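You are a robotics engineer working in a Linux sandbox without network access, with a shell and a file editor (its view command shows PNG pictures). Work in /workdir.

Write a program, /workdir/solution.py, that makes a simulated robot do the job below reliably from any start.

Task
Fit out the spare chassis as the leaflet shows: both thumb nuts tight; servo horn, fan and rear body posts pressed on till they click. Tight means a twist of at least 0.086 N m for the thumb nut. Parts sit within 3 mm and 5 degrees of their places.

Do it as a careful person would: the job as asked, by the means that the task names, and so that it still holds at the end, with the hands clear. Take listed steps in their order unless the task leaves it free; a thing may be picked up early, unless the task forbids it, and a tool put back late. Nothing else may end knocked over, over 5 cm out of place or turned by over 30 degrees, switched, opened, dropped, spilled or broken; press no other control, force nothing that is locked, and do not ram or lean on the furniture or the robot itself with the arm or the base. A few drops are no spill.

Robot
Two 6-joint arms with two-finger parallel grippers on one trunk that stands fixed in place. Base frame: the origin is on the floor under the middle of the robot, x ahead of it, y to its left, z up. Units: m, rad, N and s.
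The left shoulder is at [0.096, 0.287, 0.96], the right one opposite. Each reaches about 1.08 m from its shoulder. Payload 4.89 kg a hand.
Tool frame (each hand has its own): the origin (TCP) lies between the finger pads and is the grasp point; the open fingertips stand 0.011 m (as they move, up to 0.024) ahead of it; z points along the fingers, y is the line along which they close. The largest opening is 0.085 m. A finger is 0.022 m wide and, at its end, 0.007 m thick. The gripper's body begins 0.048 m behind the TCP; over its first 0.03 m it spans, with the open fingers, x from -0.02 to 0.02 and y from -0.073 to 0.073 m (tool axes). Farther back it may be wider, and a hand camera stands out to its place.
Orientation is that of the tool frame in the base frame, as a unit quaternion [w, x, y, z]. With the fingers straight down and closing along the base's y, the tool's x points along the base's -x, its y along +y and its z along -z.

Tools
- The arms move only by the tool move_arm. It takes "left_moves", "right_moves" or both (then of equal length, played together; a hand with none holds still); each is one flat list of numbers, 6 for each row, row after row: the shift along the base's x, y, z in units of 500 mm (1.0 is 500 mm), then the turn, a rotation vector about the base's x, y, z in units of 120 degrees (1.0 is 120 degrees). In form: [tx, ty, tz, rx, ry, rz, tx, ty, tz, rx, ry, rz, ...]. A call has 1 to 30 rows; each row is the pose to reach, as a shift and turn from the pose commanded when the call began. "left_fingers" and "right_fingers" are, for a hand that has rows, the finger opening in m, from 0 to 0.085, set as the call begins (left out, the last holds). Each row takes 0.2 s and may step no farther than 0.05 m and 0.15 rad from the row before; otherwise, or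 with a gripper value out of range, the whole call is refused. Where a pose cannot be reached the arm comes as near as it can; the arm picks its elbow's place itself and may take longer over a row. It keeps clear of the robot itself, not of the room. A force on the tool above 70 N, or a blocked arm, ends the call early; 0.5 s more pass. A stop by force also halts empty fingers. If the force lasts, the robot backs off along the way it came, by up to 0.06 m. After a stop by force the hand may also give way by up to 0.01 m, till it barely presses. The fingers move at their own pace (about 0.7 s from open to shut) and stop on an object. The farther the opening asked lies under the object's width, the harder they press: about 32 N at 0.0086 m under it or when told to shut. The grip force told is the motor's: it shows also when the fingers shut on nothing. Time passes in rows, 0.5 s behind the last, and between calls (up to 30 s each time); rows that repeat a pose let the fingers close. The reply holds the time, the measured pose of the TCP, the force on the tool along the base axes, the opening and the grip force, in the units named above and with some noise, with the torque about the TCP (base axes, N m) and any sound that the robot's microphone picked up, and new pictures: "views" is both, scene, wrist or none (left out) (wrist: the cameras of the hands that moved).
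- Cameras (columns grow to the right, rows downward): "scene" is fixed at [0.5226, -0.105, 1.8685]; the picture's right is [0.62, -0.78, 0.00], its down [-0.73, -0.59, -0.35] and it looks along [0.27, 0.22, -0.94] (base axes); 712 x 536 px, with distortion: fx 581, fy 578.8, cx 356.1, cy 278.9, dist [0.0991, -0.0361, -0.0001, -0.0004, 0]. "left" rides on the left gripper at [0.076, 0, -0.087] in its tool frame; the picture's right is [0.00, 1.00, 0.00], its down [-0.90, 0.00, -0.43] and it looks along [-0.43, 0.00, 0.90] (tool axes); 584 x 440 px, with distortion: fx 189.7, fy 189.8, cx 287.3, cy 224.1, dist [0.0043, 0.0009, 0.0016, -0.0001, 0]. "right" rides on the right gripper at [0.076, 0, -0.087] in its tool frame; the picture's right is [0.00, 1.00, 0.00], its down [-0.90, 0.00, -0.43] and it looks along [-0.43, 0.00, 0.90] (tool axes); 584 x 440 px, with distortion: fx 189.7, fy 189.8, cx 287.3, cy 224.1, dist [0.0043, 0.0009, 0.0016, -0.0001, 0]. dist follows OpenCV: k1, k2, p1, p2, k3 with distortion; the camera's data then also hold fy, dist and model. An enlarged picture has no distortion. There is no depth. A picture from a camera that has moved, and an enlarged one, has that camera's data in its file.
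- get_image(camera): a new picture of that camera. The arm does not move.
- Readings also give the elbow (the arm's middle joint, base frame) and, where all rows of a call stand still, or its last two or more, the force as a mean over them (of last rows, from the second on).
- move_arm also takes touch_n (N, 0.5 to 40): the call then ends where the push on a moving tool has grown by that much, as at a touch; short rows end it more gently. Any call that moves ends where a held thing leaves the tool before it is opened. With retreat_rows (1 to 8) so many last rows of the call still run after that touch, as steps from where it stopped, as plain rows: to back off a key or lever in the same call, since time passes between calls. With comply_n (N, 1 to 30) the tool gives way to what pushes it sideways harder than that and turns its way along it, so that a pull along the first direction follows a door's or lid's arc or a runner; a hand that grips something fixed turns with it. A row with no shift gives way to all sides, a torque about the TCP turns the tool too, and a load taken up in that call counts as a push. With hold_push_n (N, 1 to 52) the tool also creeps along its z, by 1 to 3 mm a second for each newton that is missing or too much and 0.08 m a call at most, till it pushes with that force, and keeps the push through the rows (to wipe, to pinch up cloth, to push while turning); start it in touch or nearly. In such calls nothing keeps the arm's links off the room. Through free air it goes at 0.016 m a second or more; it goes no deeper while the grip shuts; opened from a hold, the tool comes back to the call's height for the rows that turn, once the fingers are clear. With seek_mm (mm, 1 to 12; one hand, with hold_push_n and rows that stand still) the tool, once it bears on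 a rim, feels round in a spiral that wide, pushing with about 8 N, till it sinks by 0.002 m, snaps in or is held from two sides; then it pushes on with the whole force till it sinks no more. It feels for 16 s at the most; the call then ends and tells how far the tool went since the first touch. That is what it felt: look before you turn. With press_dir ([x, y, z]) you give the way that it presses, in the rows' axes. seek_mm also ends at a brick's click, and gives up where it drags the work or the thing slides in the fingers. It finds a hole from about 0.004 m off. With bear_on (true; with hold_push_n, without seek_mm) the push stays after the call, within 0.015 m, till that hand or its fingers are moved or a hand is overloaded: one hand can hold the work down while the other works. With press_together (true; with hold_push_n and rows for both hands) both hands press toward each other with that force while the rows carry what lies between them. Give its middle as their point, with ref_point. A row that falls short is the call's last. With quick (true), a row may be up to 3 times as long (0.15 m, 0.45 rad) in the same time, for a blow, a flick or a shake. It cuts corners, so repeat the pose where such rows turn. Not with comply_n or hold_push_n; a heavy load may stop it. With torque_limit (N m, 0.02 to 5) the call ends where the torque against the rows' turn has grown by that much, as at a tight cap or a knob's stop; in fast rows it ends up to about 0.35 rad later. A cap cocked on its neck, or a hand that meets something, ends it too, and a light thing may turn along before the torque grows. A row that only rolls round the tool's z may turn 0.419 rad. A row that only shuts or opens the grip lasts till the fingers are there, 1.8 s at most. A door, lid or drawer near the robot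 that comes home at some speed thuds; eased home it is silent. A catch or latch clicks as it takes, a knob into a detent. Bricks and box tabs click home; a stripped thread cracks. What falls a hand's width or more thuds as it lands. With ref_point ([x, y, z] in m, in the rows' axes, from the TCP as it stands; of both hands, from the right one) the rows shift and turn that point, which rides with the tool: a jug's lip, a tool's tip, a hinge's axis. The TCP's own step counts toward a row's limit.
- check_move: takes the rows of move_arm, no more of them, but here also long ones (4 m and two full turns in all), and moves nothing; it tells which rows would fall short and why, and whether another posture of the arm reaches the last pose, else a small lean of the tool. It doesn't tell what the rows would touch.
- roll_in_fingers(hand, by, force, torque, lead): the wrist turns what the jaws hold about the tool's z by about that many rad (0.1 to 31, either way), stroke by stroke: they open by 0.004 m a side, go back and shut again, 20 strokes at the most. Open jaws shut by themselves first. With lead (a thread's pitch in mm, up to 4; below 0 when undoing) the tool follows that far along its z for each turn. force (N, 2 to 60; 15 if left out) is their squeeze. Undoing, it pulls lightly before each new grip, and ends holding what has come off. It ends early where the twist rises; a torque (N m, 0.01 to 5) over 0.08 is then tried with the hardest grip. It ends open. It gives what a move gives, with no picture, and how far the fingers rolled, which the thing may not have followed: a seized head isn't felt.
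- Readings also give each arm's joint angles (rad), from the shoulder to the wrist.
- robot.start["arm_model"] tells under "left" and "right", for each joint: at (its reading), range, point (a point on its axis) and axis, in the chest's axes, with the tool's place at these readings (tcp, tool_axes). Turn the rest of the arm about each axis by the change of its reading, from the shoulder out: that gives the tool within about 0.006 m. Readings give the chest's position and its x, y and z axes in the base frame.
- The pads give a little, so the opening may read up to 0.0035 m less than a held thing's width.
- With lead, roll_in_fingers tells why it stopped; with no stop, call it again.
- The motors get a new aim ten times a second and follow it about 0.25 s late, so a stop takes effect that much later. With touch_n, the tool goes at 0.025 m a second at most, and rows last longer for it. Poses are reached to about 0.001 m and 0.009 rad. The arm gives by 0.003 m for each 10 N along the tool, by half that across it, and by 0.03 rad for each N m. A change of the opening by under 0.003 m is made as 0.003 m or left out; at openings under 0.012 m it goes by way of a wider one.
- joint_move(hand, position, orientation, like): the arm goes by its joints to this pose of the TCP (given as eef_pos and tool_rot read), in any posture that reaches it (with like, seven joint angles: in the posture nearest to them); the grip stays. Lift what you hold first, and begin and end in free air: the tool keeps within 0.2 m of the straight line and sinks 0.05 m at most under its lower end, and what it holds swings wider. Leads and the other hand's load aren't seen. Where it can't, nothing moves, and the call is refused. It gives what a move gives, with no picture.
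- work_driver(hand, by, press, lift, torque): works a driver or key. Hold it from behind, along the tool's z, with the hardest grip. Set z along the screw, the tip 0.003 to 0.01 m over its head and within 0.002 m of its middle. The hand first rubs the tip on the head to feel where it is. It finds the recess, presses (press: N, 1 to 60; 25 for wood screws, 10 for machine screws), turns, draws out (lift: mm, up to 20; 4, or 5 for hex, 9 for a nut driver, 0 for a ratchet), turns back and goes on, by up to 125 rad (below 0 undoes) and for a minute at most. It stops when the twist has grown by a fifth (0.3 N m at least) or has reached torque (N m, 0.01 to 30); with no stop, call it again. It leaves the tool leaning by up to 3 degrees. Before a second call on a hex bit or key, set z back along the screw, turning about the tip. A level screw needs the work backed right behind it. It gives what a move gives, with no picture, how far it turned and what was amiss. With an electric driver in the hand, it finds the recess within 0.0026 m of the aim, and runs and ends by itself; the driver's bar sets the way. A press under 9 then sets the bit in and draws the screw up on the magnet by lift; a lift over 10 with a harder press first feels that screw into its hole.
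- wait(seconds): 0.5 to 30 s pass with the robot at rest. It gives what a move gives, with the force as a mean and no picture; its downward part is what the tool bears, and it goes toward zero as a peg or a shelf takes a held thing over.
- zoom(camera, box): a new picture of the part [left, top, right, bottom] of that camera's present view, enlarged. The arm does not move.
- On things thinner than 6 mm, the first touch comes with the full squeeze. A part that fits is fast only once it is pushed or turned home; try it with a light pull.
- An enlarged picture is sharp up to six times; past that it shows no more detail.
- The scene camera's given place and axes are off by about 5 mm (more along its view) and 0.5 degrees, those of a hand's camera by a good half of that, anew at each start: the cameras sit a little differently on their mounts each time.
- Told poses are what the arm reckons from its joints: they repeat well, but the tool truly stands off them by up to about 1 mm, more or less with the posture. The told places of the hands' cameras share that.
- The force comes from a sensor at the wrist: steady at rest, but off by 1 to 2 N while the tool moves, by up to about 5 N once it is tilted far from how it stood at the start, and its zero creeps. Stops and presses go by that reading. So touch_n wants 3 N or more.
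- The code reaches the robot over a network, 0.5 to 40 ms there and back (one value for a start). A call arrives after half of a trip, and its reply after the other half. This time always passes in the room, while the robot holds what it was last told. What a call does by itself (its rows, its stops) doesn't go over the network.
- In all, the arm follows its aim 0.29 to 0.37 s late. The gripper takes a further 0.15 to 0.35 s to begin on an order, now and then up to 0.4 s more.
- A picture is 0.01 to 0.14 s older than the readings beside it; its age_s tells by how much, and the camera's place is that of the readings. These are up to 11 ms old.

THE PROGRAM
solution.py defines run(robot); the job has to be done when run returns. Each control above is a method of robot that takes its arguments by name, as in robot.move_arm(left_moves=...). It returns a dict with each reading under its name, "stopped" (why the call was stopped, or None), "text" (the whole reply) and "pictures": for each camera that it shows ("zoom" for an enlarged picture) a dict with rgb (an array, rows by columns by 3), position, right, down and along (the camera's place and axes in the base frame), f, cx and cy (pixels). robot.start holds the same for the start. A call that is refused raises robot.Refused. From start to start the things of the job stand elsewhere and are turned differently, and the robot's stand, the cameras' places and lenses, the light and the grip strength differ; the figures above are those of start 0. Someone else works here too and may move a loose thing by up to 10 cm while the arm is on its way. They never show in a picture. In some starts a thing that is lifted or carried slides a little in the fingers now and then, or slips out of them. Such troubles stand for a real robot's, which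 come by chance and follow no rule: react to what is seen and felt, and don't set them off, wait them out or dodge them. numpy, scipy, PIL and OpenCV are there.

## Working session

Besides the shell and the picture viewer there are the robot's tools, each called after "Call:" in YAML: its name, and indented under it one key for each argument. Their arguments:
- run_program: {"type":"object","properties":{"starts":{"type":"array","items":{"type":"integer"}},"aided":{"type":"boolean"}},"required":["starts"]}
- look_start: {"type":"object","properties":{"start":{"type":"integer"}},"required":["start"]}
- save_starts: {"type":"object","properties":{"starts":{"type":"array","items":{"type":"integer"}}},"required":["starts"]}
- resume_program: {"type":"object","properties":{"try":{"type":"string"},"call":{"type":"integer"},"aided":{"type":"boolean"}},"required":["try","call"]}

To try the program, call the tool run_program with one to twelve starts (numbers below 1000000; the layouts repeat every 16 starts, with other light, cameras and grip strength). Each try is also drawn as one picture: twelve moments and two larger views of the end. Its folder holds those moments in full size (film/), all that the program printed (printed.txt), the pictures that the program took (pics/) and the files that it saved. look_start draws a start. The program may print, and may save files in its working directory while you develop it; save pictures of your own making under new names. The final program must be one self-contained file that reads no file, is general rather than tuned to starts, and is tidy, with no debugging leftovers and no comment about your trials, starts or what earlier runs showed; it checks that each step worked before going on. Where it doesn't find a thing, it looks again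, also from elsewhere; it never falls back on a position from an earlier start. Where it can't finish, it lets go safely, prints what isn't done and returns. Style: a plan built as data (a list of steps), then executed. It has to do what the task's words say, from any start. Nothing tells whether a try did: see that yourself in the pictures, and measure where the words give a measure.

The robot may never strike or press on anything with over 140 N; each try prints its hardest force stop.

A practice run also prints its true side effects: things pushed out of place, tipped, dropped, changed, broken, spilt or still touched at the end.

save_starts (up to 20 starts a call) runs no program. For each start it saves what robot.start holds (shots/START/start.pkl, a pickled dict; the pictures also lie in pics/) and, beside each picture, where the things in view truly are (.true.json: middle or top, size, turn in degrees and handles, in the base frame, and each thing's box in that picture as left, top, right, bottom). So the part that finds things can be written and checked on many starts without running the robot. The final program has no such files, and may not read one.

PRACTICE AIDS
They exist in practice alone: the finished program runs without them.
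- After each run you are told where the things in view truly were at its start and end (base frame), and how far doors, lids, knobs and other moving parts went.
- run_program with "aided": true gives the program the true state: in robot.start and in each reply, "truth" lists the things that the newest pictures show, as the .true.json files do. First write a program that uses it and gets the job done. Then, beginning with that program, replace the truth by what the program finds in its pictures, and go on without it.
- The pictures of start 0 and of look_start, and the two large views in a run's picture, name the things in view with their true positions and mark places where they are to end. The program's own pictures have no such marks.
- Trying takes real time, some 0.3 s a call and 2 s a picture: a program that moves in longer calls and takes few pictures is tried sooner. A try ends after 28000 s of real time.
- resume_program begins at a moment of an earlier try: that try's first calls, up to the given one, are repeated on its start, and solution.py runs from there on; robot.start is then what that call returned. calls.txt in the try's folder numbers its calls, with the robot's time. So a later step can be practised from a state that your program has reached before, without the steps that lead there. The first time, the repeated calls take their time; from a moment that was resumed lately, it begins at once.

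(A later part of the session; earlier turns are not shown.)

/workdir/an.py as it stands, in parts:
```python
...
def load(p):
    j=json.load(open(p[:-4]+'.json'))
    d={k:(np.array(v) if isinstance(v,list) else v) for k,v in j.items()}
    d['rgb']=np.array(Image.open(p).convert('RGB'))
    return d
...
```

```bash
cd /workdir && cat src/40_arm.py src/50_plan.py src/60_bench.py
```

```text
# ---------------------------------------------------------------------------- the arms

DOWN = np.diag([-1.0, 1.0, -1.0])
CAMERA = make_pose((0.0763, 0, -0.0865), np.array([[0, 1, 0], [-0.9029, 0, -0.4298], [-0.4298, 0, 0.9029]]).T)
UPPER_ARM, FOREARM, SIDE_OFFSET, WRIST_LINK, TOOL_LENGTH = 0.425, 0.392, 0.134, 0.1, 0.242
MAX_STRETCH, MAX_ROLL = 0.806, 168 * DEG
WIDE_OPEN = 0.085


def tool_turn(yaw, lean=0.0):
    """Fingers down, camera looking towards this yaw; a positive lean lifts the camera's side."""
    return spin(yaw) @ turn([0, lean, 0]) @ DOWN


class Arm:
    """One arm with its hand and camera."""

    def __init__(self, robot, name, readings):
        self.robot, self.name, self.readings = robot, name, readings
        self.side = 1 if name == "left" else -1
        chest = make_pose(readings["chest position"], np.array(readings["chest axes"]).T)
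        self.base = apply(chest, np.array(readings["arm_model"][name]["point"][0]))
        self.offset = np.zeros(3)
        self.aim = self.pose
        self.lens = readings["pictures"][name]
        self.mount_error = np.eye(4)
        self.mat_rgb = mat_colour(self.lens["rgb"], MAT_RGB / 2)

    @property
    def pose(self):
        w, x, y, z = self.readings[self.name + "_tool_rot"]
        return make_pose(self.readings[self.name + "_eef_pos"] - self.offset, Rotation.from_quat([x, y, z, w]).as_matrix())

    @property
    def width(self):
        return self.readings[self.name + "_gripper_width"]

    @property
    def force(self):
        return np.array(self.readings[self.name + "_wrist_force"])

    def posture(self, poses):
        """Stretch of the two long links, wrist roll, and points along wrist and forearm."""
        along = poses[..., :3, 2]
        wrist = poses[..., :3, 3] - TOOL_LENGTH * along - self.base
        radius = np.maximum(np.hypot(wrist[..., 0], wrist[..., 1]), SIDE_OFFSET)
        heading = np.arctan2(wrist[..., 1], wrist[..., 0]) + self.side * np.arcsin(SIDE_OFFSET / radius)
        outward = np.stack([np.cos(heading), np.sin(heading), 0 * heading], -1)
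        across = np.cross(UP, outward)
        link = unit(np.cross(along, across))
        bend = wrist - WRIST_LINK * link
        roll = np.arctan2((link * poses[..., :3, 1]).sum(-1), -(link * poses[..., :3, 0]).sum(-1))
        end = bend + self.side * SIDE_OFFSET * across
        joints = np.stack([wrist, bend, (bend + end) / 2, end, 0.92 * end + 0.012 * UP, 0.84 * end + 0.024 * UP], -2)
        return np.linalg.norm(end, axis=-1), roll, joints + self.base

    def reaches(self, poses):
        stretch, roll, _ = self.posture(poses)
        return (stretch < MAX_STRETCH) & (stretch > 0.3) & (abs(roll) < MAX_ROLL)

    def call(self, control, **arguments):
        self.readings.update(stopped=None, sound=None)
        self.readings.update(getattr(self.robot, control)(**arguments))
        return self.readings["stopped"]

    def path(self, start, end, stride):
        """Poses from start to end, turning the way round that the wrist allows."""
        leans = [swing(-UP, pose[:3, 2]) for pose in (start, end)]
        yaws = [turn_vector(lean.T @ pose[:3, :3] @ DOWN)[2] for lean, pose in zip(leans, (start, end))]
        first, last = map(turn_vector, leans)
        shift, short = end[:3, 3] - start[:3, 3], (yaws[1] - yaws[0] + np.pi) % (2 * np.pi) - np.pi
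        for yaw in (short, short - np.copysign(2 * np.pi, short)):
            angle = np.hypot(yaw, np.linalg.norm(last - first))
            count = int(max(np.linalg.norm(shift) / stride, angle / 0.125)) + 1
            poses = np.array([make_pose(start[:3, 3] + share * shift,
                                        turn(first + share * (last - first)) @ spin(yaws[0] + share * yaw) @ DOWN)
                              for share in np.linspace(0, 1, count + 1)])
            if abs(np.diff(self.posture(poses)[1])).max() < np.pi:
                break
        return list(poses[1:])

    def move(self, *goals, stride=0.045, opening=None, **options):
        """Goes through the goals in turn; tells why it was stopped, if it was."""
        poses = []
        for goal in goals:
            poses += self.path(poses[-1] if poses else self.aim, goal, stride)
        if opening is not None:
            options[self.name + "_fingers"] = float(np.clip(opening, 0, WIDE_OPEN))
        while poses:
            turns = np.array([turn_vector(pose[:3, :3] @ self.aim[:3, :3].T) for pose in poses[:30]])
            count = max(1, np.cumprod(np.linalg.norm(turns, axis=1) < 2.8).sum())
            shifts = np.array(poses[:count])[:, :3, 3] - self.aim[:3, 3]
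            rows = np.c_[shifts / 0.5, turns[:count] / (120 * DEG)]
            stopped = self.call("move_arm", **{self.name + "_moves": rows.ravel().tolist()}, **options)
            self.aim, poses = poses[count - 1], poses[count:]
            if stopped or "hold_push_n" in options or np.greater(difference(self.aim, self.pose), (0.004, 0.04)).any():
                self.aim = self.pose
            if stopped:
                return stopped
        return None

    def travel(self, *goals, **options):
        """A move through free air, which has to arrive."""
        stopped = self.move(*goals, **options)
        if not stopped and difference(self.pose, goals[-1])[0] > 0.004:
            stopped = self.move(goals[-1])
        if stopped or difference(self.pose, goals[-1])[0] > 0.004:
            raise Trouble(f"the {self.name} arm did not arrive ({stopped})")

    def settle(self, goal, **options):
        """Goes to a pose and takes out what the joints' friction leaves."""
        stopped = self.move(goal, **options)
        for _ in range(2):
            miss = goal[:3, 3] - self.pose[:3, 3]
            if not stopped and np.hypot(*miss[:2]) > 0.25 * MM:
                stopped = self.move(shifted(self.aim, miss * [0.8, 0.8, 0]), **options)
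        return stopped

    def lower(self, height, touch=4.0):
        """Sinks straight down to this height of the TCP; tells whether it touched something first."""
        return self.move(raised(self.aim, height - self.pose[2, 3]), stride=3 * MM, touch_n=touch)

    def set_fingers(self, opening):
        self.move(self.aim, self.aim, self.aim, self.aim, opening=opening)

    def look(self, points, most=6.0):
        """An enlarged picture that takes in these points."""
        self.call("wait", seconds=0.5)
        height, width = self.lens["rgb"].shape[:2]
        seen = apply(inverse(self.pose @ CAMERA @ self.mount_error), points)
        pixels = self.lens["f"] * seen[:, :2] / np.maximum(seen[:, 2:], 0.02) + [self.lens["cx"], self.lens["cy"]]
        size = np.array([width, height])
        pixels = np.clip(pixels, 0, size)
        box = size * min(1.0, max((np.ptp(pixels, axis=0) / size).max(), 1 / most))
        corner = np.clip((pixels.min(0) + pixels.max(0) - box) / 2, 0, size - box)
        self.call("zoom", camera=self.name, box=[int(value) for value in np.r_[corner, corner + box]])
        view = View(self.readings["pictures"]["zoom"], self)
        drift = self.pose[:3, 3] - view.hand[:3, 3]
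        self.offset, self.aim = self.offset + drift, shifted(self.aim, -drift)
        return view


# ---------------------------------------------------------------------------- planning grasps

MAP_CORNER, MAP_SHAPE = np.array([0.25, -0.85]), (1150, 1900)
SIDE_ROOM = ((1, 2.0), (2, 0.8), (3, 0.3), (5, 0.0))  # millimetres left beside the fingers, and their cost
CARRY_HEIGHT = TABLE + 0.095


def cells(points, size=1):
    index = ((points[..., :2] - MAP_CORNER) / (size * MM) + 0.5).astype(np.int32)
    return tuple(np.clip(index[..., axis], 0, MAP_SHAPE[axis] // size - 1) for axis in (0, 1))


def disc(radius):
    return (np.hypot(*np.mgrid[-radius:radius + 1, -radius:radius + 1]) <= radius + 0.3).astype(np.uint8)


@lru_cache(maxsize=64)
def hand_points(gap_mm):
    """Points on the fingertips' corners, all over the fingers, and on the rest of the hand."""
    fingers = finger_model(gap_mm * MM)
    tips = np.concatenate([solid.corners for solid in fingers if solid.exact])
    slim = [solid.surface((2 if solid.corners[:, 2].max() > fingertip(gap_mm * MM) - 0.02 else 4) * MM) for solid in fingers]
    return tips[tips[:, 2] > 0][::2], np.concatenate(slim), np.concatenate([solid.surface(7 * MM) for solid in HAND_BODY])


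class Relief:
    """The height of everything on the table, a cell to the millimetre."""

    def __init__(self, known, clutter):
        heights = np.kron(clutter, np.ones((10, 10), np.float32))
        for model, pose in known:
            for solid in model:
                if not solid.is_mark:
                    self.add(heights, solid, pose)
        self.widened = {room: cv2.dilate(heights, disc(room)) for room, _ in SIDE_ROOM}
        self.coarse = heights.reshape(-1, 10, MAP_SHAPE[1] // 10, 10).max((1, 3))
        self.for_links = [(cv2.dilate(self.coarse, disc(radius)), below) for radius, below in ((4, 0.068), (7, 0.045))]

    @staticmethod
    def add(heights, solid, pose):
        rows, columns = cells(apply(pose, solid.corners))
        window = np.s_[rows.min():rows.max() + 1, columns.min():columns.max() + 1]
        places = np.moveaxis(np.mgrid[window], 0, -1) * MM + MAP_CORNER - pose[:2, 3]
        normals = solid.planes[:, :3] @ pose[:3, :3].T
        slopes = np.where(abs(normals[:, 2]) < 1e-4, 1e-4, normals[:, 2])
        levels = (0.2 * MM - solid.planes[:, 3] - places @ normals[:, :2].T) / slopes + pose[2, 3]
        top, bottom = levels[..., slopes > 0].min(-1), levels[..., slopes < 0].max(-1)
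        heights[window] = np.maximum(heights[window], np.where(top > bottom, top, 0))

    def above(self, points, room, margin=1.2 * MM):
        return (points[..., 2] > self.widened[room][cells(points)] + margin).all(-1)

    def links_clear(self, arm, poses):
        joints = arm.posture(poses)[2]
        return np.all([(joints[..., 2] > heights[cells(joints, 10)] + below).all(-1)
                       for heights, below in self.for_links], 0)

    def crowding(self, pose, *gaps):
        """What it costs to have the hand here with these openings; infinite where it would touch."""
        points = [hand_points(round(gap / MM)) for gap in gaps]
        fingers = apply(pose, np.concatenate([part[1] for part in points]))
        if not self.above(apply(pose, points[0][2]), 5, 4 * MM):
            return np.inf
        cost = next((cost for room, cost in SIDE_ROOM[::-1] if self.above(fingers, room)), np.inf)
        return cost + 0.3 * (not self.above(fingers, 1, 2.4 * MM))


@lru_cache(maxsize=None)
def grasps_of(kind):
    """The ways to hold a part: poses of the TCP in its frame, widths, costs and families."""
    poses, widths, costs, families = [], [], [], []
    for axis, middle, size in kind.grips:
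        middle, size = np.array(middle) * MM, np.array(size) * MM
        patch = grid(size / 2 * (np.arange(3) != axis), np.where(np.arange(3) == axis, 1, 17))
        area = np.prod(np.delete(size, axis))
        full_area = np.prod(np.minimum(np.delete(size, axis), (22 * MM, 14 * MM)))
        for sign in BOTH[:2 if len(kind.symmetries) == 1 else 1]:
            for angle in np.arange(-180, 180, 7.5) * DEG:
                closing = np.eye(3)[axis] * sign
                along = turn(closing * angle) @ -UP
                rotation = np.c_[np.cross(closing, along), closing, along]
                across, _, deep = (patch @ rotation).T
                for depth in np.arange(deep.min() + 4 * MM, min(deep.max() + 5 * MM, deep.min() + 0.04), 1.0 * MM):
                    for aside in np.array([0, 4, -4, 8, -8, 12, -12, 16, -16]) * MM:
                        outside = np.maximum(np.c_[abs(across - aside) - 5.9 * MM, deep - depth + 5 * MM], 0)
                        touched = (np.linalg.norm(outside, axis=1) < 5 * MM) & (deep > depth - 36 * MM)
                        hold = np.sqrt(touched.mean() * area / full_area)
                        if hold > 0.52:
                            off_centre = np.linalg.norm(patch[touched].mean(0)[:2])
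                            tcp = middle + aside * rotation[:, 0] + (depth - fingertip(size[axis])) * along
                            poses.append(make_pose(tcp, rotation))
                            widths.append(size[axis])
                            costs.append(5 * max(0.0, 1 - hold) + 120 * off_centre + 20 * abs(aside) + 8 * size[axis])
                            families.append(hash((axis, sign, angle)))
    return tuple(map(np.array, (poses, widths, costs, families)))


def lean_of(poses):
    return np.arccos(np.clip(-poses[..., 2, 2], -1, 1))


class Station:
    """The cost of having an arm's hand at a part, for every grasp and every pose the part may have."""

    def __init__(self, arm, relief, kind, grasps, poses, pose_costs, spares, lean_limit, lean_cost, lift):
        self.relief, self.spares = relief, spares
        self.poses = np.array(poses)
        self.grasps, self.widths = (column[grasps] for column in grasps_of(kind)[:2])
        axes = np.einsum("pk,gkj->gpj", self.poses[:, 2, :3], self.grasps[:, :3, :3])
        self.bounds = np.full(axes.shape[:2], np.inf)
        index = np.nonzero((-axes[..., 2] > np.cos(lean_limit)) & (abs(axes[..., 1]) < 0.45))
        hands = self.poses[index[1]] @ self.grasps[index[0]]
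        lifted = hands.copy()
        lifted[:, 2, 3] += lift
        fit = arm.reaches(hands) & arm.reaches(lifted) & relief.links_clear(arm, hands)
        for width in np.unique(self.widths):
            chosen = fit & (self.widths[index[0]] == width)
            tips = hand_points(round(width / MM))[0] @ hands[chosen, :3, :3].swapaxes(1, 2) + hands[chosen, None, :3, 3]
            fit[chosen] = relief.above(tips, 1)
        stretch, roll, _ = arm.posture(hands)
        costs = (lean_cost * lean_of(hands) / DEG + 30 * np.maximum(stretch - 0.775, 0) + 0.1 * abs(roll) ** 2 / 2
                 + np.broadcast_to(pose_costs, len(poses))[index[1]])
        self.bounds[index] = np.where(fit, costs, np.inf)

    def best(self, grasp):
        """Cost, pose of the part and opening of the fingers for the best way to use a grasp here."""
        best, width = (np.inf, None, None), self.widths[grasp]
        for option in np.argsort(self.bounds[grasp])[:40]:
            for spare, cost in self.spares:
                cost += self.bounds[grasp, option]
                if cost < best[0] and width + spare <= WIDE_OPEN:
                    cost += self.relief.crowding(self.poses[option] @ self.grasps[grasp], width, width + spare)
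                    if cost < best[0]:
                        best = (cost, self.poses[option], width + spare)
        return best


@dataclass
class Route:
    """How one arm takes a part from one pose to another."""
    cost: float
    arm: Arm
    grasp: np.ndarray
    width: float
    source: np.ndarray
    opening: float
    target: np.ndarray
    release: float


def clears_part(kind, grasp, width):
    points = hand_points(round(width / MM) + 2)
    points = apply(grasp, np.concatenate(points[1:]))
    points = points[(abs(points - kind.middle) < kind.size / 2 + MM).all(1)]
    return not any(solid.contains(points, 0.7 * MM).any() for solid in kind.model if not solid.is_mark)


def best_route(arm, relief, kind, pose, targets, target_costs, lean_limit, lean_cost, lift):
    """The cheapest grasp that serves both where a part is and at one of the targets, or None."""
    poses, widths, costs, families = grasps_of(kind)
    sources = [pose @ make_pose(rotation=symmetry) for symmetry in kind.symmetries]
    spares = ((12 * MM, 0.0), (8 * MM, 0.3), (5 * MM, 0.8))

    def source_station(grasps):
        return Station(arm, relief, kind, grasps, sources, 0, spares, 62 * DEG, 0.01, 0.08)

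    upright = np.array(targets)[:, 2, :3]
    usable = np.flatnonzero((poses[:, :3, 2] @ np.unique(upright.round(3), axis=0).T).min(1) < -np.cos(lean_limit))
    bounds = source_station(usable).bounds.min(1) + costs[usable]
    usable = usable[np.argsort(bounds)[:np.isfinite(bounds).sum()]]
    if len(targets) > 100:
        shortlist = {}
        for grasp in usable:
            members = shortlist.setdefault(families[grasp], [])
            if len(members) < 5 and clears_part(kind, poses[grasp], widths[grasp]):
                members.append(grasp)
        usable = np.array([grasp for members in shortlist.values() for grasp in members], int)
    if not len(usable):
        return None
    source = source_station(usable)
    target = Station(arm, relief, kind, usable, targets, target_costs, ((8 * MM, 0.0), (4 * MM, 0.1)),
                     lean_limit, lean_cost, lift)
    bounds = costs[usable] + source.bounds.min(1) + target.bounds.min(1)
    best = None
    for index in np.argsort(bounds)[:600]:
        grasp = usable[index]
        if bounds[index] >= (best.cost - 0.05 if best else np.inf):
            break
        if clears_part(kind, poses[grasp], widths[grasp]):
            take = source.best(index)
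            leave = target.best(index) if take[1] is not None else take
            cost = costs[grasp] + take[0] + leave[0]
            if cost < (best.cost if best else np.inf):
                best = Route(cost, arm, poses[grasp], widths[grasp], *take[1:], *leave[1:])
    return best


# ---------------------------------------------------------------------------- the plan

@dataclass
class Step:
    """One part to fit: its place on the chassis (mm, degrees) and how it is made fast.

    entry is how far above its place it first meets what takes it. A part that sits on
    another names that one's kind as its base, and its place is then in that one's frame.
    """
    name: str
    kind: Kind
    position: tuple
    entry: float
    fastening: str = "rest"
    yaw: float = 0.0
    base: Kind = CHASSIS

    @property
    def place(self):
        return make_pose(np.array(self.position) * MM, spin(self.yaw * DEG))


PLAN = [
    Step("steering servo", SERVO, (-66, 45, 4), 12),
    Step("servo horn", HORN, (-10, 0, 36.2), 5, "click", base=SERVO),
    Step("speed control", CONTROL, (33, 45, 4), 4),
    Step("receiver", RECEIVER, (-15, 45, 4), 4),
    Step("fan", FAN, (0, 0, 18), 3, "click", base=CONTROL),
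    Step("front battery pack", PACK, (-36.2, -46.5, 4), 4),
    Step("rear battery pack", PACK, (36.2, -46.5, 4), 4),
    Step("battery strap", STRAP, (0, -46.5, 27.8), 11.2),
    Step("front thumb nut", NUT, (-81, -46.5, 30.2), 8.8, "screw"),
    Step("rear thumb nut", NUT, (81, -46.5, 30.2), 8.8, "screw"),
    Step("foam bumper", BUMPER, (-179, 0, 4), 68),
    Step("bumper plate", PLATE, (-174, 0, 26), 46, yaw=90),
    Step("motor side body post", POST, (158.4, 27.1, 44.5), 10, "click"),
    Step("battery side body post", POST, (158.4, -27.1, 44.5), 10, "click"),
]
SEARCH_ORDER = [CHASSIS, WIDE_STAND, NARROW_STAND, BUMPER, PACK, PACK, STRAP, PLATE, SERVO, CONTROL, RECEIVER,
                FAN, HORN, POST, POST, NUT, NUT]


# ---------------------------------------------------------------------------- what is where

@dataclass(eq=False)
class Thing:
    kind: Kind
    pose: np.ndarray = None
    step: Step = None

    @property
    def middle(self):
        return apply(self.pose, self.kind.middle)

    def box(self, margin):
        """Points round the thing, for framing a picture."""
        return (apply(self.pose, self.kind.corners)[:, None] + grid((margin, margin, 0), (2, 2, 1))).reshape(-1, 3)


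class Bench:
    """The things on the table, as last seen."""

    def __init__(self):
        self.things = [Thing(kind) for kind in SEARCH_ORDER]
        self.chassis = self.things[0]
        self.mat = None
        self.clutter = np.full(np.array(MAP_SHAPE) // 10, TABLE, np.float32)

    def known(self, *without, near=None):
        """Placed models, from the lowest up; with near, only those about that thing."""
        things = [thing for thing in self.things if thing.pose is not None and thing not in without and (
            near is None or np.linalg.norm(thing.middle - near.middle) < thing.kind.radius + near.kind.radius + 0.05)]
        things.sort(key=lambda thing: (bool(thing.kind.grips), thing.pose[2, 3]))
        return [(thing.kind.model, thing.pose) for thing in things]

    def relief(self, *without):
        return Relief(self.known(*without), self.clutter)

    def on_table(self, place, margin=0.0):
        return cv2.pointPolygonTest(self.mat, (float(place[0]), float(place[1])), True) > margin

    def base_of(self, step):
        return next(thing for thing in self.things if thing.kind is step.base)

    def place_of(self, step):
        return self.base_of(step).pose @ step.place

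    def move_chassis(self, pose):
        change = pose @ inverse(self.chassis.pose)
        for thing in self.things:
            if thing is self.chassis or (thing.step and thing.pose is not None):
                thing.pose = change @ thing.pose

    def map_mat(self, views):
        places = []
        for view in views:
            teal = cv2.erode((view.colours[LABELS["mat"]] > 0.5).astype(np.uint8), np.ones((7, 7), np.uint8))
            places.append(view.on_plane(np.argwhere(teal)[::7, ::-1], TABLE)[:, :2])
        self.mat = cv2.convexHull(np.concatenate(places).astype(np.float32))

    def map_clutter(self, views):
        """Takes all the back of the table for a wall where no view shows it free."""
        places = np.moveaxis(np.indices(self.clutter.shape), 0, -1) * 10 * MM + MAP_CORNER + 5 * MM
        places = np.dstack([places, np.full(self.clutter.shape, TABLE)])
        free = places[..., 0] < BACK_OF_TABLE + 0.04
        for view in views:
            pixels = view.project(places)
            columns, rows = np.moveaxis(np.clip(pixels, 0, view.size - 1).astype(int), -1, 0)
            free |= view.shows(pixels) & ~Evidence(view, self.known(), 0.07).clutter[rows, columns]
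        self.clutter[:] = np.where(free, TABLE, TABLE + 0.35)

    def resting_places(self, relief, kind, finishers, towards):
        """Poses, upright on the bare mat, where a part can be taken again with the fingers straight down."""
        spots = grid((0.16, 0.5, 0), (17, 51, 1)) + [0.78, 0.15, TABLE]
        spots = spots[[self.on_table(spot, kind.radius * 0.6 + 0.025) for spot in spots]]
        hands = np.array([make_pose(spot, DOWN) for spot in spots])
        spots = spots[np.min([arm.posture(hands)[0] for arm in finishers], 0) < 0.76]
        footprint = grid((*kind.size[:2] / 2 + 0.022, 0), (13, 13, 1)) + kind.middle * [1, 1, 0]
        poses = []
        for rotation in turns_about_z(24):
            bare = spots[(relief.coarse[cells(spots[:, None] + footprint @ rotation.T, 10)] < TABLE + MM).all(1)]
            chosen = []
            for spot in bare[np.argsort(np.linalg.norm(bare - towards, axis=1))]:
                if len(chosen) < 14 and all(np.linalg.norm(spot - other) > 0.07 for other in chosen):
                    chosen.append(spot)
            poses += [make_pose(spot, rotation) for spot in chosen]
        return poses

    def route(self, arms, part, step):
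        """The best way on for a part, and whether it leads to the part's place or to a stop on the mat."""
        kind, relief, place = part.kind, self.relief(part), self.place_of(step)
        places = [place @ make_pose(rotation=symmetry) for symmetry in kind.symmetries]
        lean_limit = (1 if step.fastening == "screw" else 40 if kind is POST else 16) * DEG
        lift = CARRY_HEIGHT - place[2, 3] + 0.01

        def cheapest(routes):
            return min(filter(None, routes), key=lambda route: route.cost, default=None)

        def direct(pose):
            return cheapest(best_route(arm, relief, kind, pose, places, 0, lean_limit, 0.1, lift) for arm in arms)

        route = direct(part.pose)
        if route or kind is POST:
            return route, True
        above = make_pose(place[:3, 3] + UP * lift, DOWN)
        finishers = [arm for arm in arms if arm.posture(above)[0] < MAX_STRETCH] or arms
        rests = self.resting_places(relief, kind, finishers, (part.middle + place[:3, 3]) / 2)
        for tilt in (0, 15, 30, 90)[:1 if tilt_of(part.pose) < 45 * DEG else 3 if tilt_of(part.pose) < 115 * DEG else 4]:
            tips = [turn(axis * s * tilt * DEG) for axis in np.eye(3)[:2] for s in BOTH][:4 if tilt else 1]
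            for _ in range(3):
                targets = [rest @ make_pose(-UP * (kind.corners @ tip[2]).min(), tip) for rest in rests for tip in tips]
                costs = [2 * np.linalg.norm(target[:3, 3] - place[:3, 3]) for target in targets]
                route = targets and cheapest(best_route(arm, relief, kind, part.pose, targets, costs, 62 * DEG, 0.02, 0.09)
                                             for arm in arms)
                if not route:
                    break
                if tilt or direct(route.target):
                    return route, False
                rests = [rest for rest in rests if difference(rest, route.target)[0] > 0.04]
        return None, False
```

```bash
cd /workdir && cat dv.py mont.py ex.py t5.py t6.py t8.py; ls runs shots/0 start0/pics; cat shots/0/*scene*.true.json | head -c 3000
```

```text
from core import *
import pickle,json,glob,sys
from PIL import Image
from mont import mont
np.set_printoptions(precision=3,suppress=True,linewidth=200)
def loadv(run):
    out=[]
    for d in pickle.load(open(run+'/log.pkl','rb')):
        v=View.__new__(View);v.__dict__.update(d);v.mat_rgb=d.get("mat_rgb",mat_colour(v.rgb,MAT_RGB/2));out.append(v)
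    return out
def gam(im,g=.7): return (255*(im/255.)**g).astype(np.uint8)
def truth(s): return json.load(open(f'shots/{s%16}/pics/000_scene.true.json'))['things']
def draw(v,items,scale=1.5,crop=False):
    im=cv2.resize(gam(v.rgb),None,fx=scale,fy=scale,interpolation=cv2.INTER_CUBIC);Q=[]
    for model,pose in items:
        p,t=v.outline(model,pose,[],max(.0008,3*v.depth(pose[:3,3])/v.focal/scale));q=(v.project(apply(pose,p))+.5)*scale-.5;Q.append(q)
        for u in q: cv2.circle(im,tuple((u*16).astype(int)),12,(255,0,255),-1,cv2.LINE_AA,4)
    if crop and len(Q[0]):
        lo=np.maximum(Q[0].min(0)-30,0).astype(int);hi=(Q[0].max(0)+30).astype(int);im=im[lo[1]:hi[1],lo[0]:hi[0]]
    return Image.fromarray(im)
KINDS={'spare chassis':CHASSIS,'saddle pack':PACK,'battery strap':STRAP,'steering servo':SERVO,'radio receiver':RECEIVER,'speed control':CONTROL,'foam bumper':BUMPER,'bumper plate':PLATE,'thumb nut':NUT,'body post':POST,'servo horn':HORN,'cooling fan':FAN}
def true_poses(s,T=None):
    out=[];T=T or truth(s);ys=[t for t in truth(s) if 'post' in t['name']][0]['centre'][1]
    out+=[(WIDE_STAND,make_pose((.82,ys+.0195,.74)),0),(NARROW_STAND,make_pose((.8,ys+.53,.74)),0)]
    for t in T:
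        k=KINDS[t['name']];R=spin(t['yaw']*DEG);c=np.array(t['centre'])-R@k.middle
        if abs(c[2]-.74)<.0012 or k is CHASSIS: c[2]=.74
        out.append((k,make_pose(c,R),t['tilt']))
    return out
def err(k,p,q):
    a=min(difference(p,q@make_pose(rotation=S))[1] for S in k.symmetries)
    return np.linalg.norm(apply(p,k.middle)-apply(q,k.middle))*1000,a/DEG
import sys
from PIL import Image
def mont(files,out,cols=2,scale=1.0):
    ims=[Image.open(f).convert('RGB') if isinstance(f,str) else f for f in files]
    ims=[i.resize((int(i.width*scale),int(i.height*scale)),Image.LANCZOS) for i in ims]
    w=max(i.width for i in ims);h=max(i.height for i in ims)
    rows=(len(ims)+cols-1)//cols
    M=Image.new('RGB',(w*cols,h*rows))
    for k,i in enumerate(ims): M.paste(i,((k%cols)*w,(k//cols)*h))
    M.save(out)
if __name__=='__main__':
    mont(sys.argv[4:],sys.argv[1],int(sys.argv[2]),float(sys.argv[3]))
import pickle
def run(robot):
    R=dict(robot.start);A={h:Arm(robot,h,R) for h in('left','right')};L=[]
    truth=R['truth']
    def keep(n,v,a): v.name=n;v.arm=a.name;L.append(v.__dict__)
    def survey(a,y):
        a.travel(make_pose((0.816,y,1.073),DOWN),opening=0.085)
        keep('survey',a.look(np.array([(x,y+d,0.74) for x,dd in((0.57,.3),(1.1,.3)) for d in(-dd,dd)])),a)
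    def pads(a):
        for w in(0.06,0.025):
            a.set_fingers(w);r=a.robot.wait(seconds=.5);R.update(r)
            P=np.concatenate([s.corners for s in finger_model(a.width) if s.exact])
            keep('pads',a.look(apply(a.pose,np.r_[P+[.008,.008,.008],P-[.008,.008,0]])),a)
    def close(a,t):
        c=np.array(t['centre']);r=max(t['size'])/2+.015
        for yaw,tilt in((0,0),(0,35),(-70*a.side,30)):
            Q=tool_turn(yaw*DEG);eye=c+.2*spin(yaw*DEG)@[-np.sin(tilt*DEG),0,np.cos(tilt*DEG)];p=make_pose(eye-Q@CAMERA[:3,3],Q)
            if a.reaches(p) and p[2,3]>.83:
                a.travel(p,opening=.085);keep(t['name'],a.look(c+r*np.array([[1,0,0],[-1,0,0],[0,1,0],[0,-1,0]])),a)
    l,r=A['left'],A['right']
    survey(r,-0.22);pads(r)
    for t in truth:
        if t['centre'][1]<0.03 and (t['tilt']>1 or 'nut' in t['name']): close(r,t)
    r.move(make_pose((0.55,-0.5,1.1),DOWN))
    survey(l,0.15);survey(l,0.52);pads(l)
    for t in truth:
        if t['centre'][1]>0.03 and t['tilt']>1: close(l,t)
    pickle.dump(L,open('log.pkl','wb'))
from dv import *
import time
ORDER=[CHASSIS,WIDE_STAND,NARROW_STAND,BUMPER,PACK,PACK,STRAP,PLATE,SERVO,CONTROL,RECEIVER,FAN,HORN,POST,POST,NUT,NUT]
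for s in map(int,sys.argv[1:]):
    V=[v for v in loadv(f'runs/011_start{s}') if v.name=='survey'];T=true_poses(s);known=[];t0=time.time();o=''
    for k in ORDER:
        E=[Evidence(v,known,1 if k is CHASSIS else .12 if "stand" in k.name else .07) for v in V]
        q,p=search(k,E,lambda p:.59<p[0]<1.12 and -.55<p[1]<.76)
        if p is None: o+=f' {k.name}:none';continue
        e=min([err(k,p,t[1])+(t[2],) for t in T if t[0] is k])
        o+=' %s:%.2f(%.0f,%.0f%s)'%(k.name.split()[-1][:4],q,e[0],e[1],',T' if e[2]>1 else '')
        known.append((k.model,p))
    print(s,o,'%.0fs'%(time.time()-t0))
from dv import *
import time
I=[]
for s in(15,8,25,4,1,0):
    V=[v for v in loadv(f'runs/011_start{s}') if v.name not in('survey','pads')];T=true_poses(s)
    for i,(k,p,tl) in enumerate(T):
        W=[v for v in V if KINDS[v.name] is k and np.linalg.norm(v.project(apply(p,k.middle))-v.size/2)<70][:2]
        if len(W)<2: continue
        known=[(a.model,b) for j,(a,b,c) in enumerate(T) if j!=i and c<2];t0=time.time()
        E=[Evidence(v,known) for v in W]
        m,q=locate(k,E,shifted(p,np.array([.003,-.002,0])),[x for x in known if np.linalg.norm(x[1][:3,3]-p[:3,3])<.12],.012)
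        print(s,k.name,'true T',tl,'T %.0f'%(tilt_of(q)/DEG),'m %.2f q %.2f'%(m,match_quality(k,E,q)),((apply(q,k.middle)-apply(p,k.middle))*1000).round(1),'%.0fs'%(time.time()-t0))
        if tl>1: I+=[draw(v,[(k.model,q)],1,True) for v in W]
for i in I: i.thumbnail((200,330))
mont(I,'v/a.png',8)
from dv import *
import time
S0=pickle.load(open('shots/0/start.pkl','rb'));A=[Arm(None,h,dict(S0)) for h in('left','right')]
for s in map(int,sys.argv[1:]):
    B=Bench();B.mat=np.float32([[.58,-.6],[1.2,-.6],[1.2,.8],[.58,.8]])[:,None];B.clutter[84:]=1.09
    for k,p,t in true_poses(s):
        th=next(x for x in B.things if x.kind is k and x.pose is None);th.pose=p
        if t>20: th.pose=placed(k,p[:3,:3]@turn([t*DEG,0,0]),apply(p,k.middle))
    o=''
    for st in PLAN:
        t0=time.time();part=next(x for x in B.things if x.kind is st.kind and not x.step);o+=' '+st.name.split()[-1][:4]+':'
        for k in range(3):
            r,fin=B.route(A,part,st)
            if not r: o+='NONE';break
            o+='%s%.0f/%.0f(%.1f)'%(r.arm.name[0],lean_of(r.source@r.grasp)/DEG,lean_of(r.target@r.grasp)/DEG,r.cost);part.pose=r.target
            if fin: break
            if tilt_of(r.target)<.6: part.pose=make_pose(np.r_[r.target[:2,3],TABLE],swing(r.target[:3,2],UP)@r.target[:3,:3])
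        if time.time()-t0>8: o+='[%.0fs]'%(time.time()-t0)
        part.step=st;part.pose=B.place_of(st)
    print(s,o,flush=True)
runs:
002_start1
003_start0
004_start4
005_start0
006_start6
007_start10
007_start11
007_start12
007_start14
007_start3
008_start4
009_start4
010_start9
011_start0
011_start1
011_start15
011_start25
011_start4
011_start8

shots/0:
pics
start.pkl

start0/pics:
000_left.json
000_left.png
000_right.json
000_right.png
000_scene.json
000_scene.pngcat: 'shots/0/*scene*.true.json': No such file or directory
```

View /workdir/start0/pics/000_scene.png

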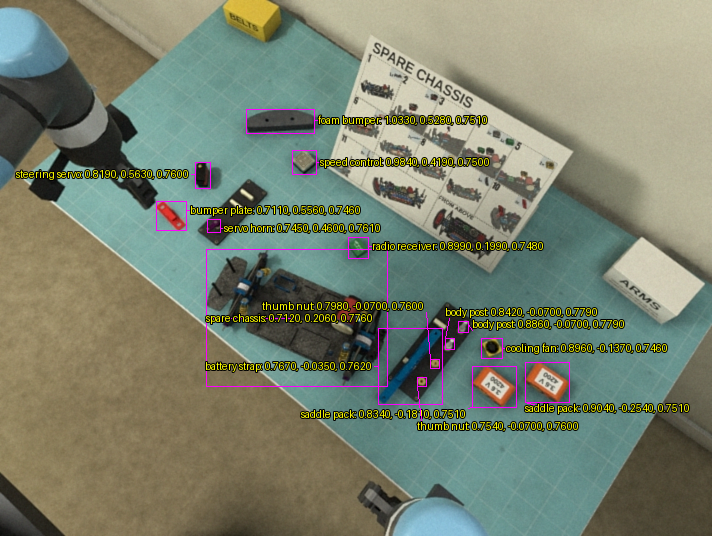

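```bash
cd /workdir && ls shots/0/pics v | head -80; python3 -c "
import json,pickle
print(json.dumps(json.load(open('shots/0/pics/000_scene.true.json')))[:2500])
S=pickle.load(open('shots/0/start.pkl','rb'));print(S.keys());print(S['text'][:1500])
"; cat runs/011_start0/calls.txt | head -20; ls runs/011_start0
```

```text
shots/0/pics:
000_left.json
000_left.png
000_left.true.json
000_right.json
000_right.png
000_right.true.json
000_scene.json
000_scene.png
000_scene.true.json

v:
a.png
b.png
c.png
d.png
leaf.png
{"time_s": 0.0, "things": [{"name": "spare chassis", "centre": [0.712, 0.206, 0.776], "size": [0.364, 0.188, 0.072], "yaw": -76.0, "tilt": 0, "foot_top_z": [0.74, 0.812], "box": [206, 249, 387, 386]}, {"name": "saddle pack", "centre": [0.904, -0.254, 0.751], "size": [0.069, 0.045, 0.023], "yaw": 92.0, "tilt": 0, "foot_top_z": [0.74, 0.763], "box": [525, 362, 569, 402]}, {"name": "saddle pack", "centre": [0.834, -0.181, 0.751], "size": [0.069, 0.045, 0.023], "yaw": 89.0, "tilt": 0, "foot_top_z": [0.74, 0.763], "box": [472, 366, 516, 407]}, {"name": "battery strap", "centre": [0.767, -0.035, 0.762], "size": [0.18, 0.018, 0.012], "yaw": -1.0, "tilt": 0, "foot_top_z": [0.756, 0.768], "box": [378, 328, 442, 404]}, {"name": "steering servo", "centre": [0.819, 0.563, 0.76], "size": [0.054, 0.02, 0.041], "yaw": -142.0, "tilt": 0, "foot_top_z": [0.74, 0.781], "box": [195, 162, 210, 188]}, {"name": "radio receiver", "centre": [0.899, 0.199, 0.748], "size": [0.034, 0.026, 0.017], "yaw": -107.0, "tilt": 0, "foot_top_z": [0.74, 0.757], "box": [348, 237, 368, 258]}, {"name": "speed control", "centre": [0.984, 0.419, 0.75], "size": [0.038, 0.036, 0.021], "yaw": 82.0, "tilt": 0, "foot_top_z": [0.74, 0.761], "box": [292, 150, 316, 174]}, {"name": "foam bumper", "centre": [1.033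, 0.528, 0.751], "size": [0.042, 0.148, 0.022], "yaw": -138.0, "tilt": 0, "foot_top_z": [0.74, 0.762], "box": [246, 109, 314, 133]}, {"name": "bumper plate", "centre": [0.711, 0.556, 0.746], "size": [0.078, 0.022, 0.012], "yaw": -98.0, "tilt": 0, "foot_top_z": [0.74, 0.752], "box": [156, 201, 186, 230]}, {"name": "thumb nut", "centre": [0.754, -0.07, 0.76], "size": [0.016, 0.016, 0.011], "yaw": -90.0, "tilt": 0, "foot_top_z": [0.754, 0.765], "box": [417, 377, 426, 386]}, {"name": "body post", "centre": [0.842, -0.07, 0.779], "size": [0.012, 0.012, 0.063], "yaw": -90.0, "tilt": 0, "foot_top_z": [0.747, 0.81], "box": [445, 338, 454, 349]}, {"name": "thumb nut", "centre": [0.798, -0.07, 0.76], "size": [0.016, 0.016, 0.011], "yaw": -90.0, "tilt": 0, "foot_top_z": [0.754, 0.765], "box": [430, 359, 439, 368]}, {"name": "body post", "centre": [0.886, -0.07, 0.779], "size": [0.012, 0.012, 0.063], "yaw": -90.0, "tilt": 0, "foot_top_z": [0.747, 0.81], "box": [458, 321, 468, 332]}, {"name": "servo horn", "centre": [0.745, 0.46, 0.761], "size": [0.015, 0.032, 0.011], "yaw": -90.0, "tilt": 0, "foot_top_z": [0.756, 0.767], "box": [207, 219, 220, 232]}, {"name": "cooling fan", "centre": [0.896, -0.137, 0.746], "siz
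dict_keys(['stopped', 'text', 't', 'left_eef_pos', 'left_tool_rot', 'left_wrist_force', 'left_moment', 'left_gripper_width', 'left_grasp_force', 'left_joint angles', 'left_elbow', 'right_eef_pos', 'right_tool_rot', 'right_wrist_force', 'right_moment', 'right_gripper_width', 'right_grasp_force', 'right_joint angles', 'right_elbow', 'chest position', 'chest axes', 'pictures', 'arm_model'])
t: 0.0
left_eef_pos: [0.6476, 0.4394, 1.094]
left_tool_rot: [0.0, 0.0, 1.0, -0.001]
left_wrist_force: [0.0, 0.0, 0.0]
left_moment: [0.0, 0.0, 0.0]
left_gripper_width: 0.0852
left_grasp_force: 0.2
left_joint angles: [-0.264, 0.195, 0.0, 1.478, 1.674, 1.569, -0.264]
left_elbow: [0.1419, 0.4351, 1.3769]
right_eef_pos: [0.5329, -0.1734, 1.093]
right_tool_rot: [0.0, 0.0, 1.0, 0.0]
right_wrist_force: [0.0, 0.0, 0.0]
right_moment: [0.0, 0.0, 0.0]
right_gripper_width: 0.0852
right_grasp_force: 0.0
right_joint angles: [0.227, 0.065, 0.0, 1.632, 1.696, 1.571, 0.227]
right_elbow: [0.0849, -0.407, 1.3839]
chest position: [0.0, 0.0001, 0.9599]
chest axes: [[1.0, 0.0, 0.0], [0.0, 1.0, 0.0], [0.0, 0.0, 1.0]]
1 2.1 s move_arm
2 2.1 s zoom
3 3.9 s move_arm
4 4.9 s wait
5 4.9 s zoom
6 6.9 s move_arm
7 7.9 s wait
8 7.9 s zoom
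9 9.8 s move_arm
10 9.8 s zoom
11 11.1 s move_arm
12 11.1 s zoom
13 13.7 s move_arm
14 13.7 s zoom
15 16.3 s move_arm
16 16.3 s zoom
17 17.5 s move_arm
18 17.5 s zoom
19 20.2 s move_arm
20 20.2 s zoom
calls.txt
film
film.png
log.pkl
pics
printed.txt
solution.py
```

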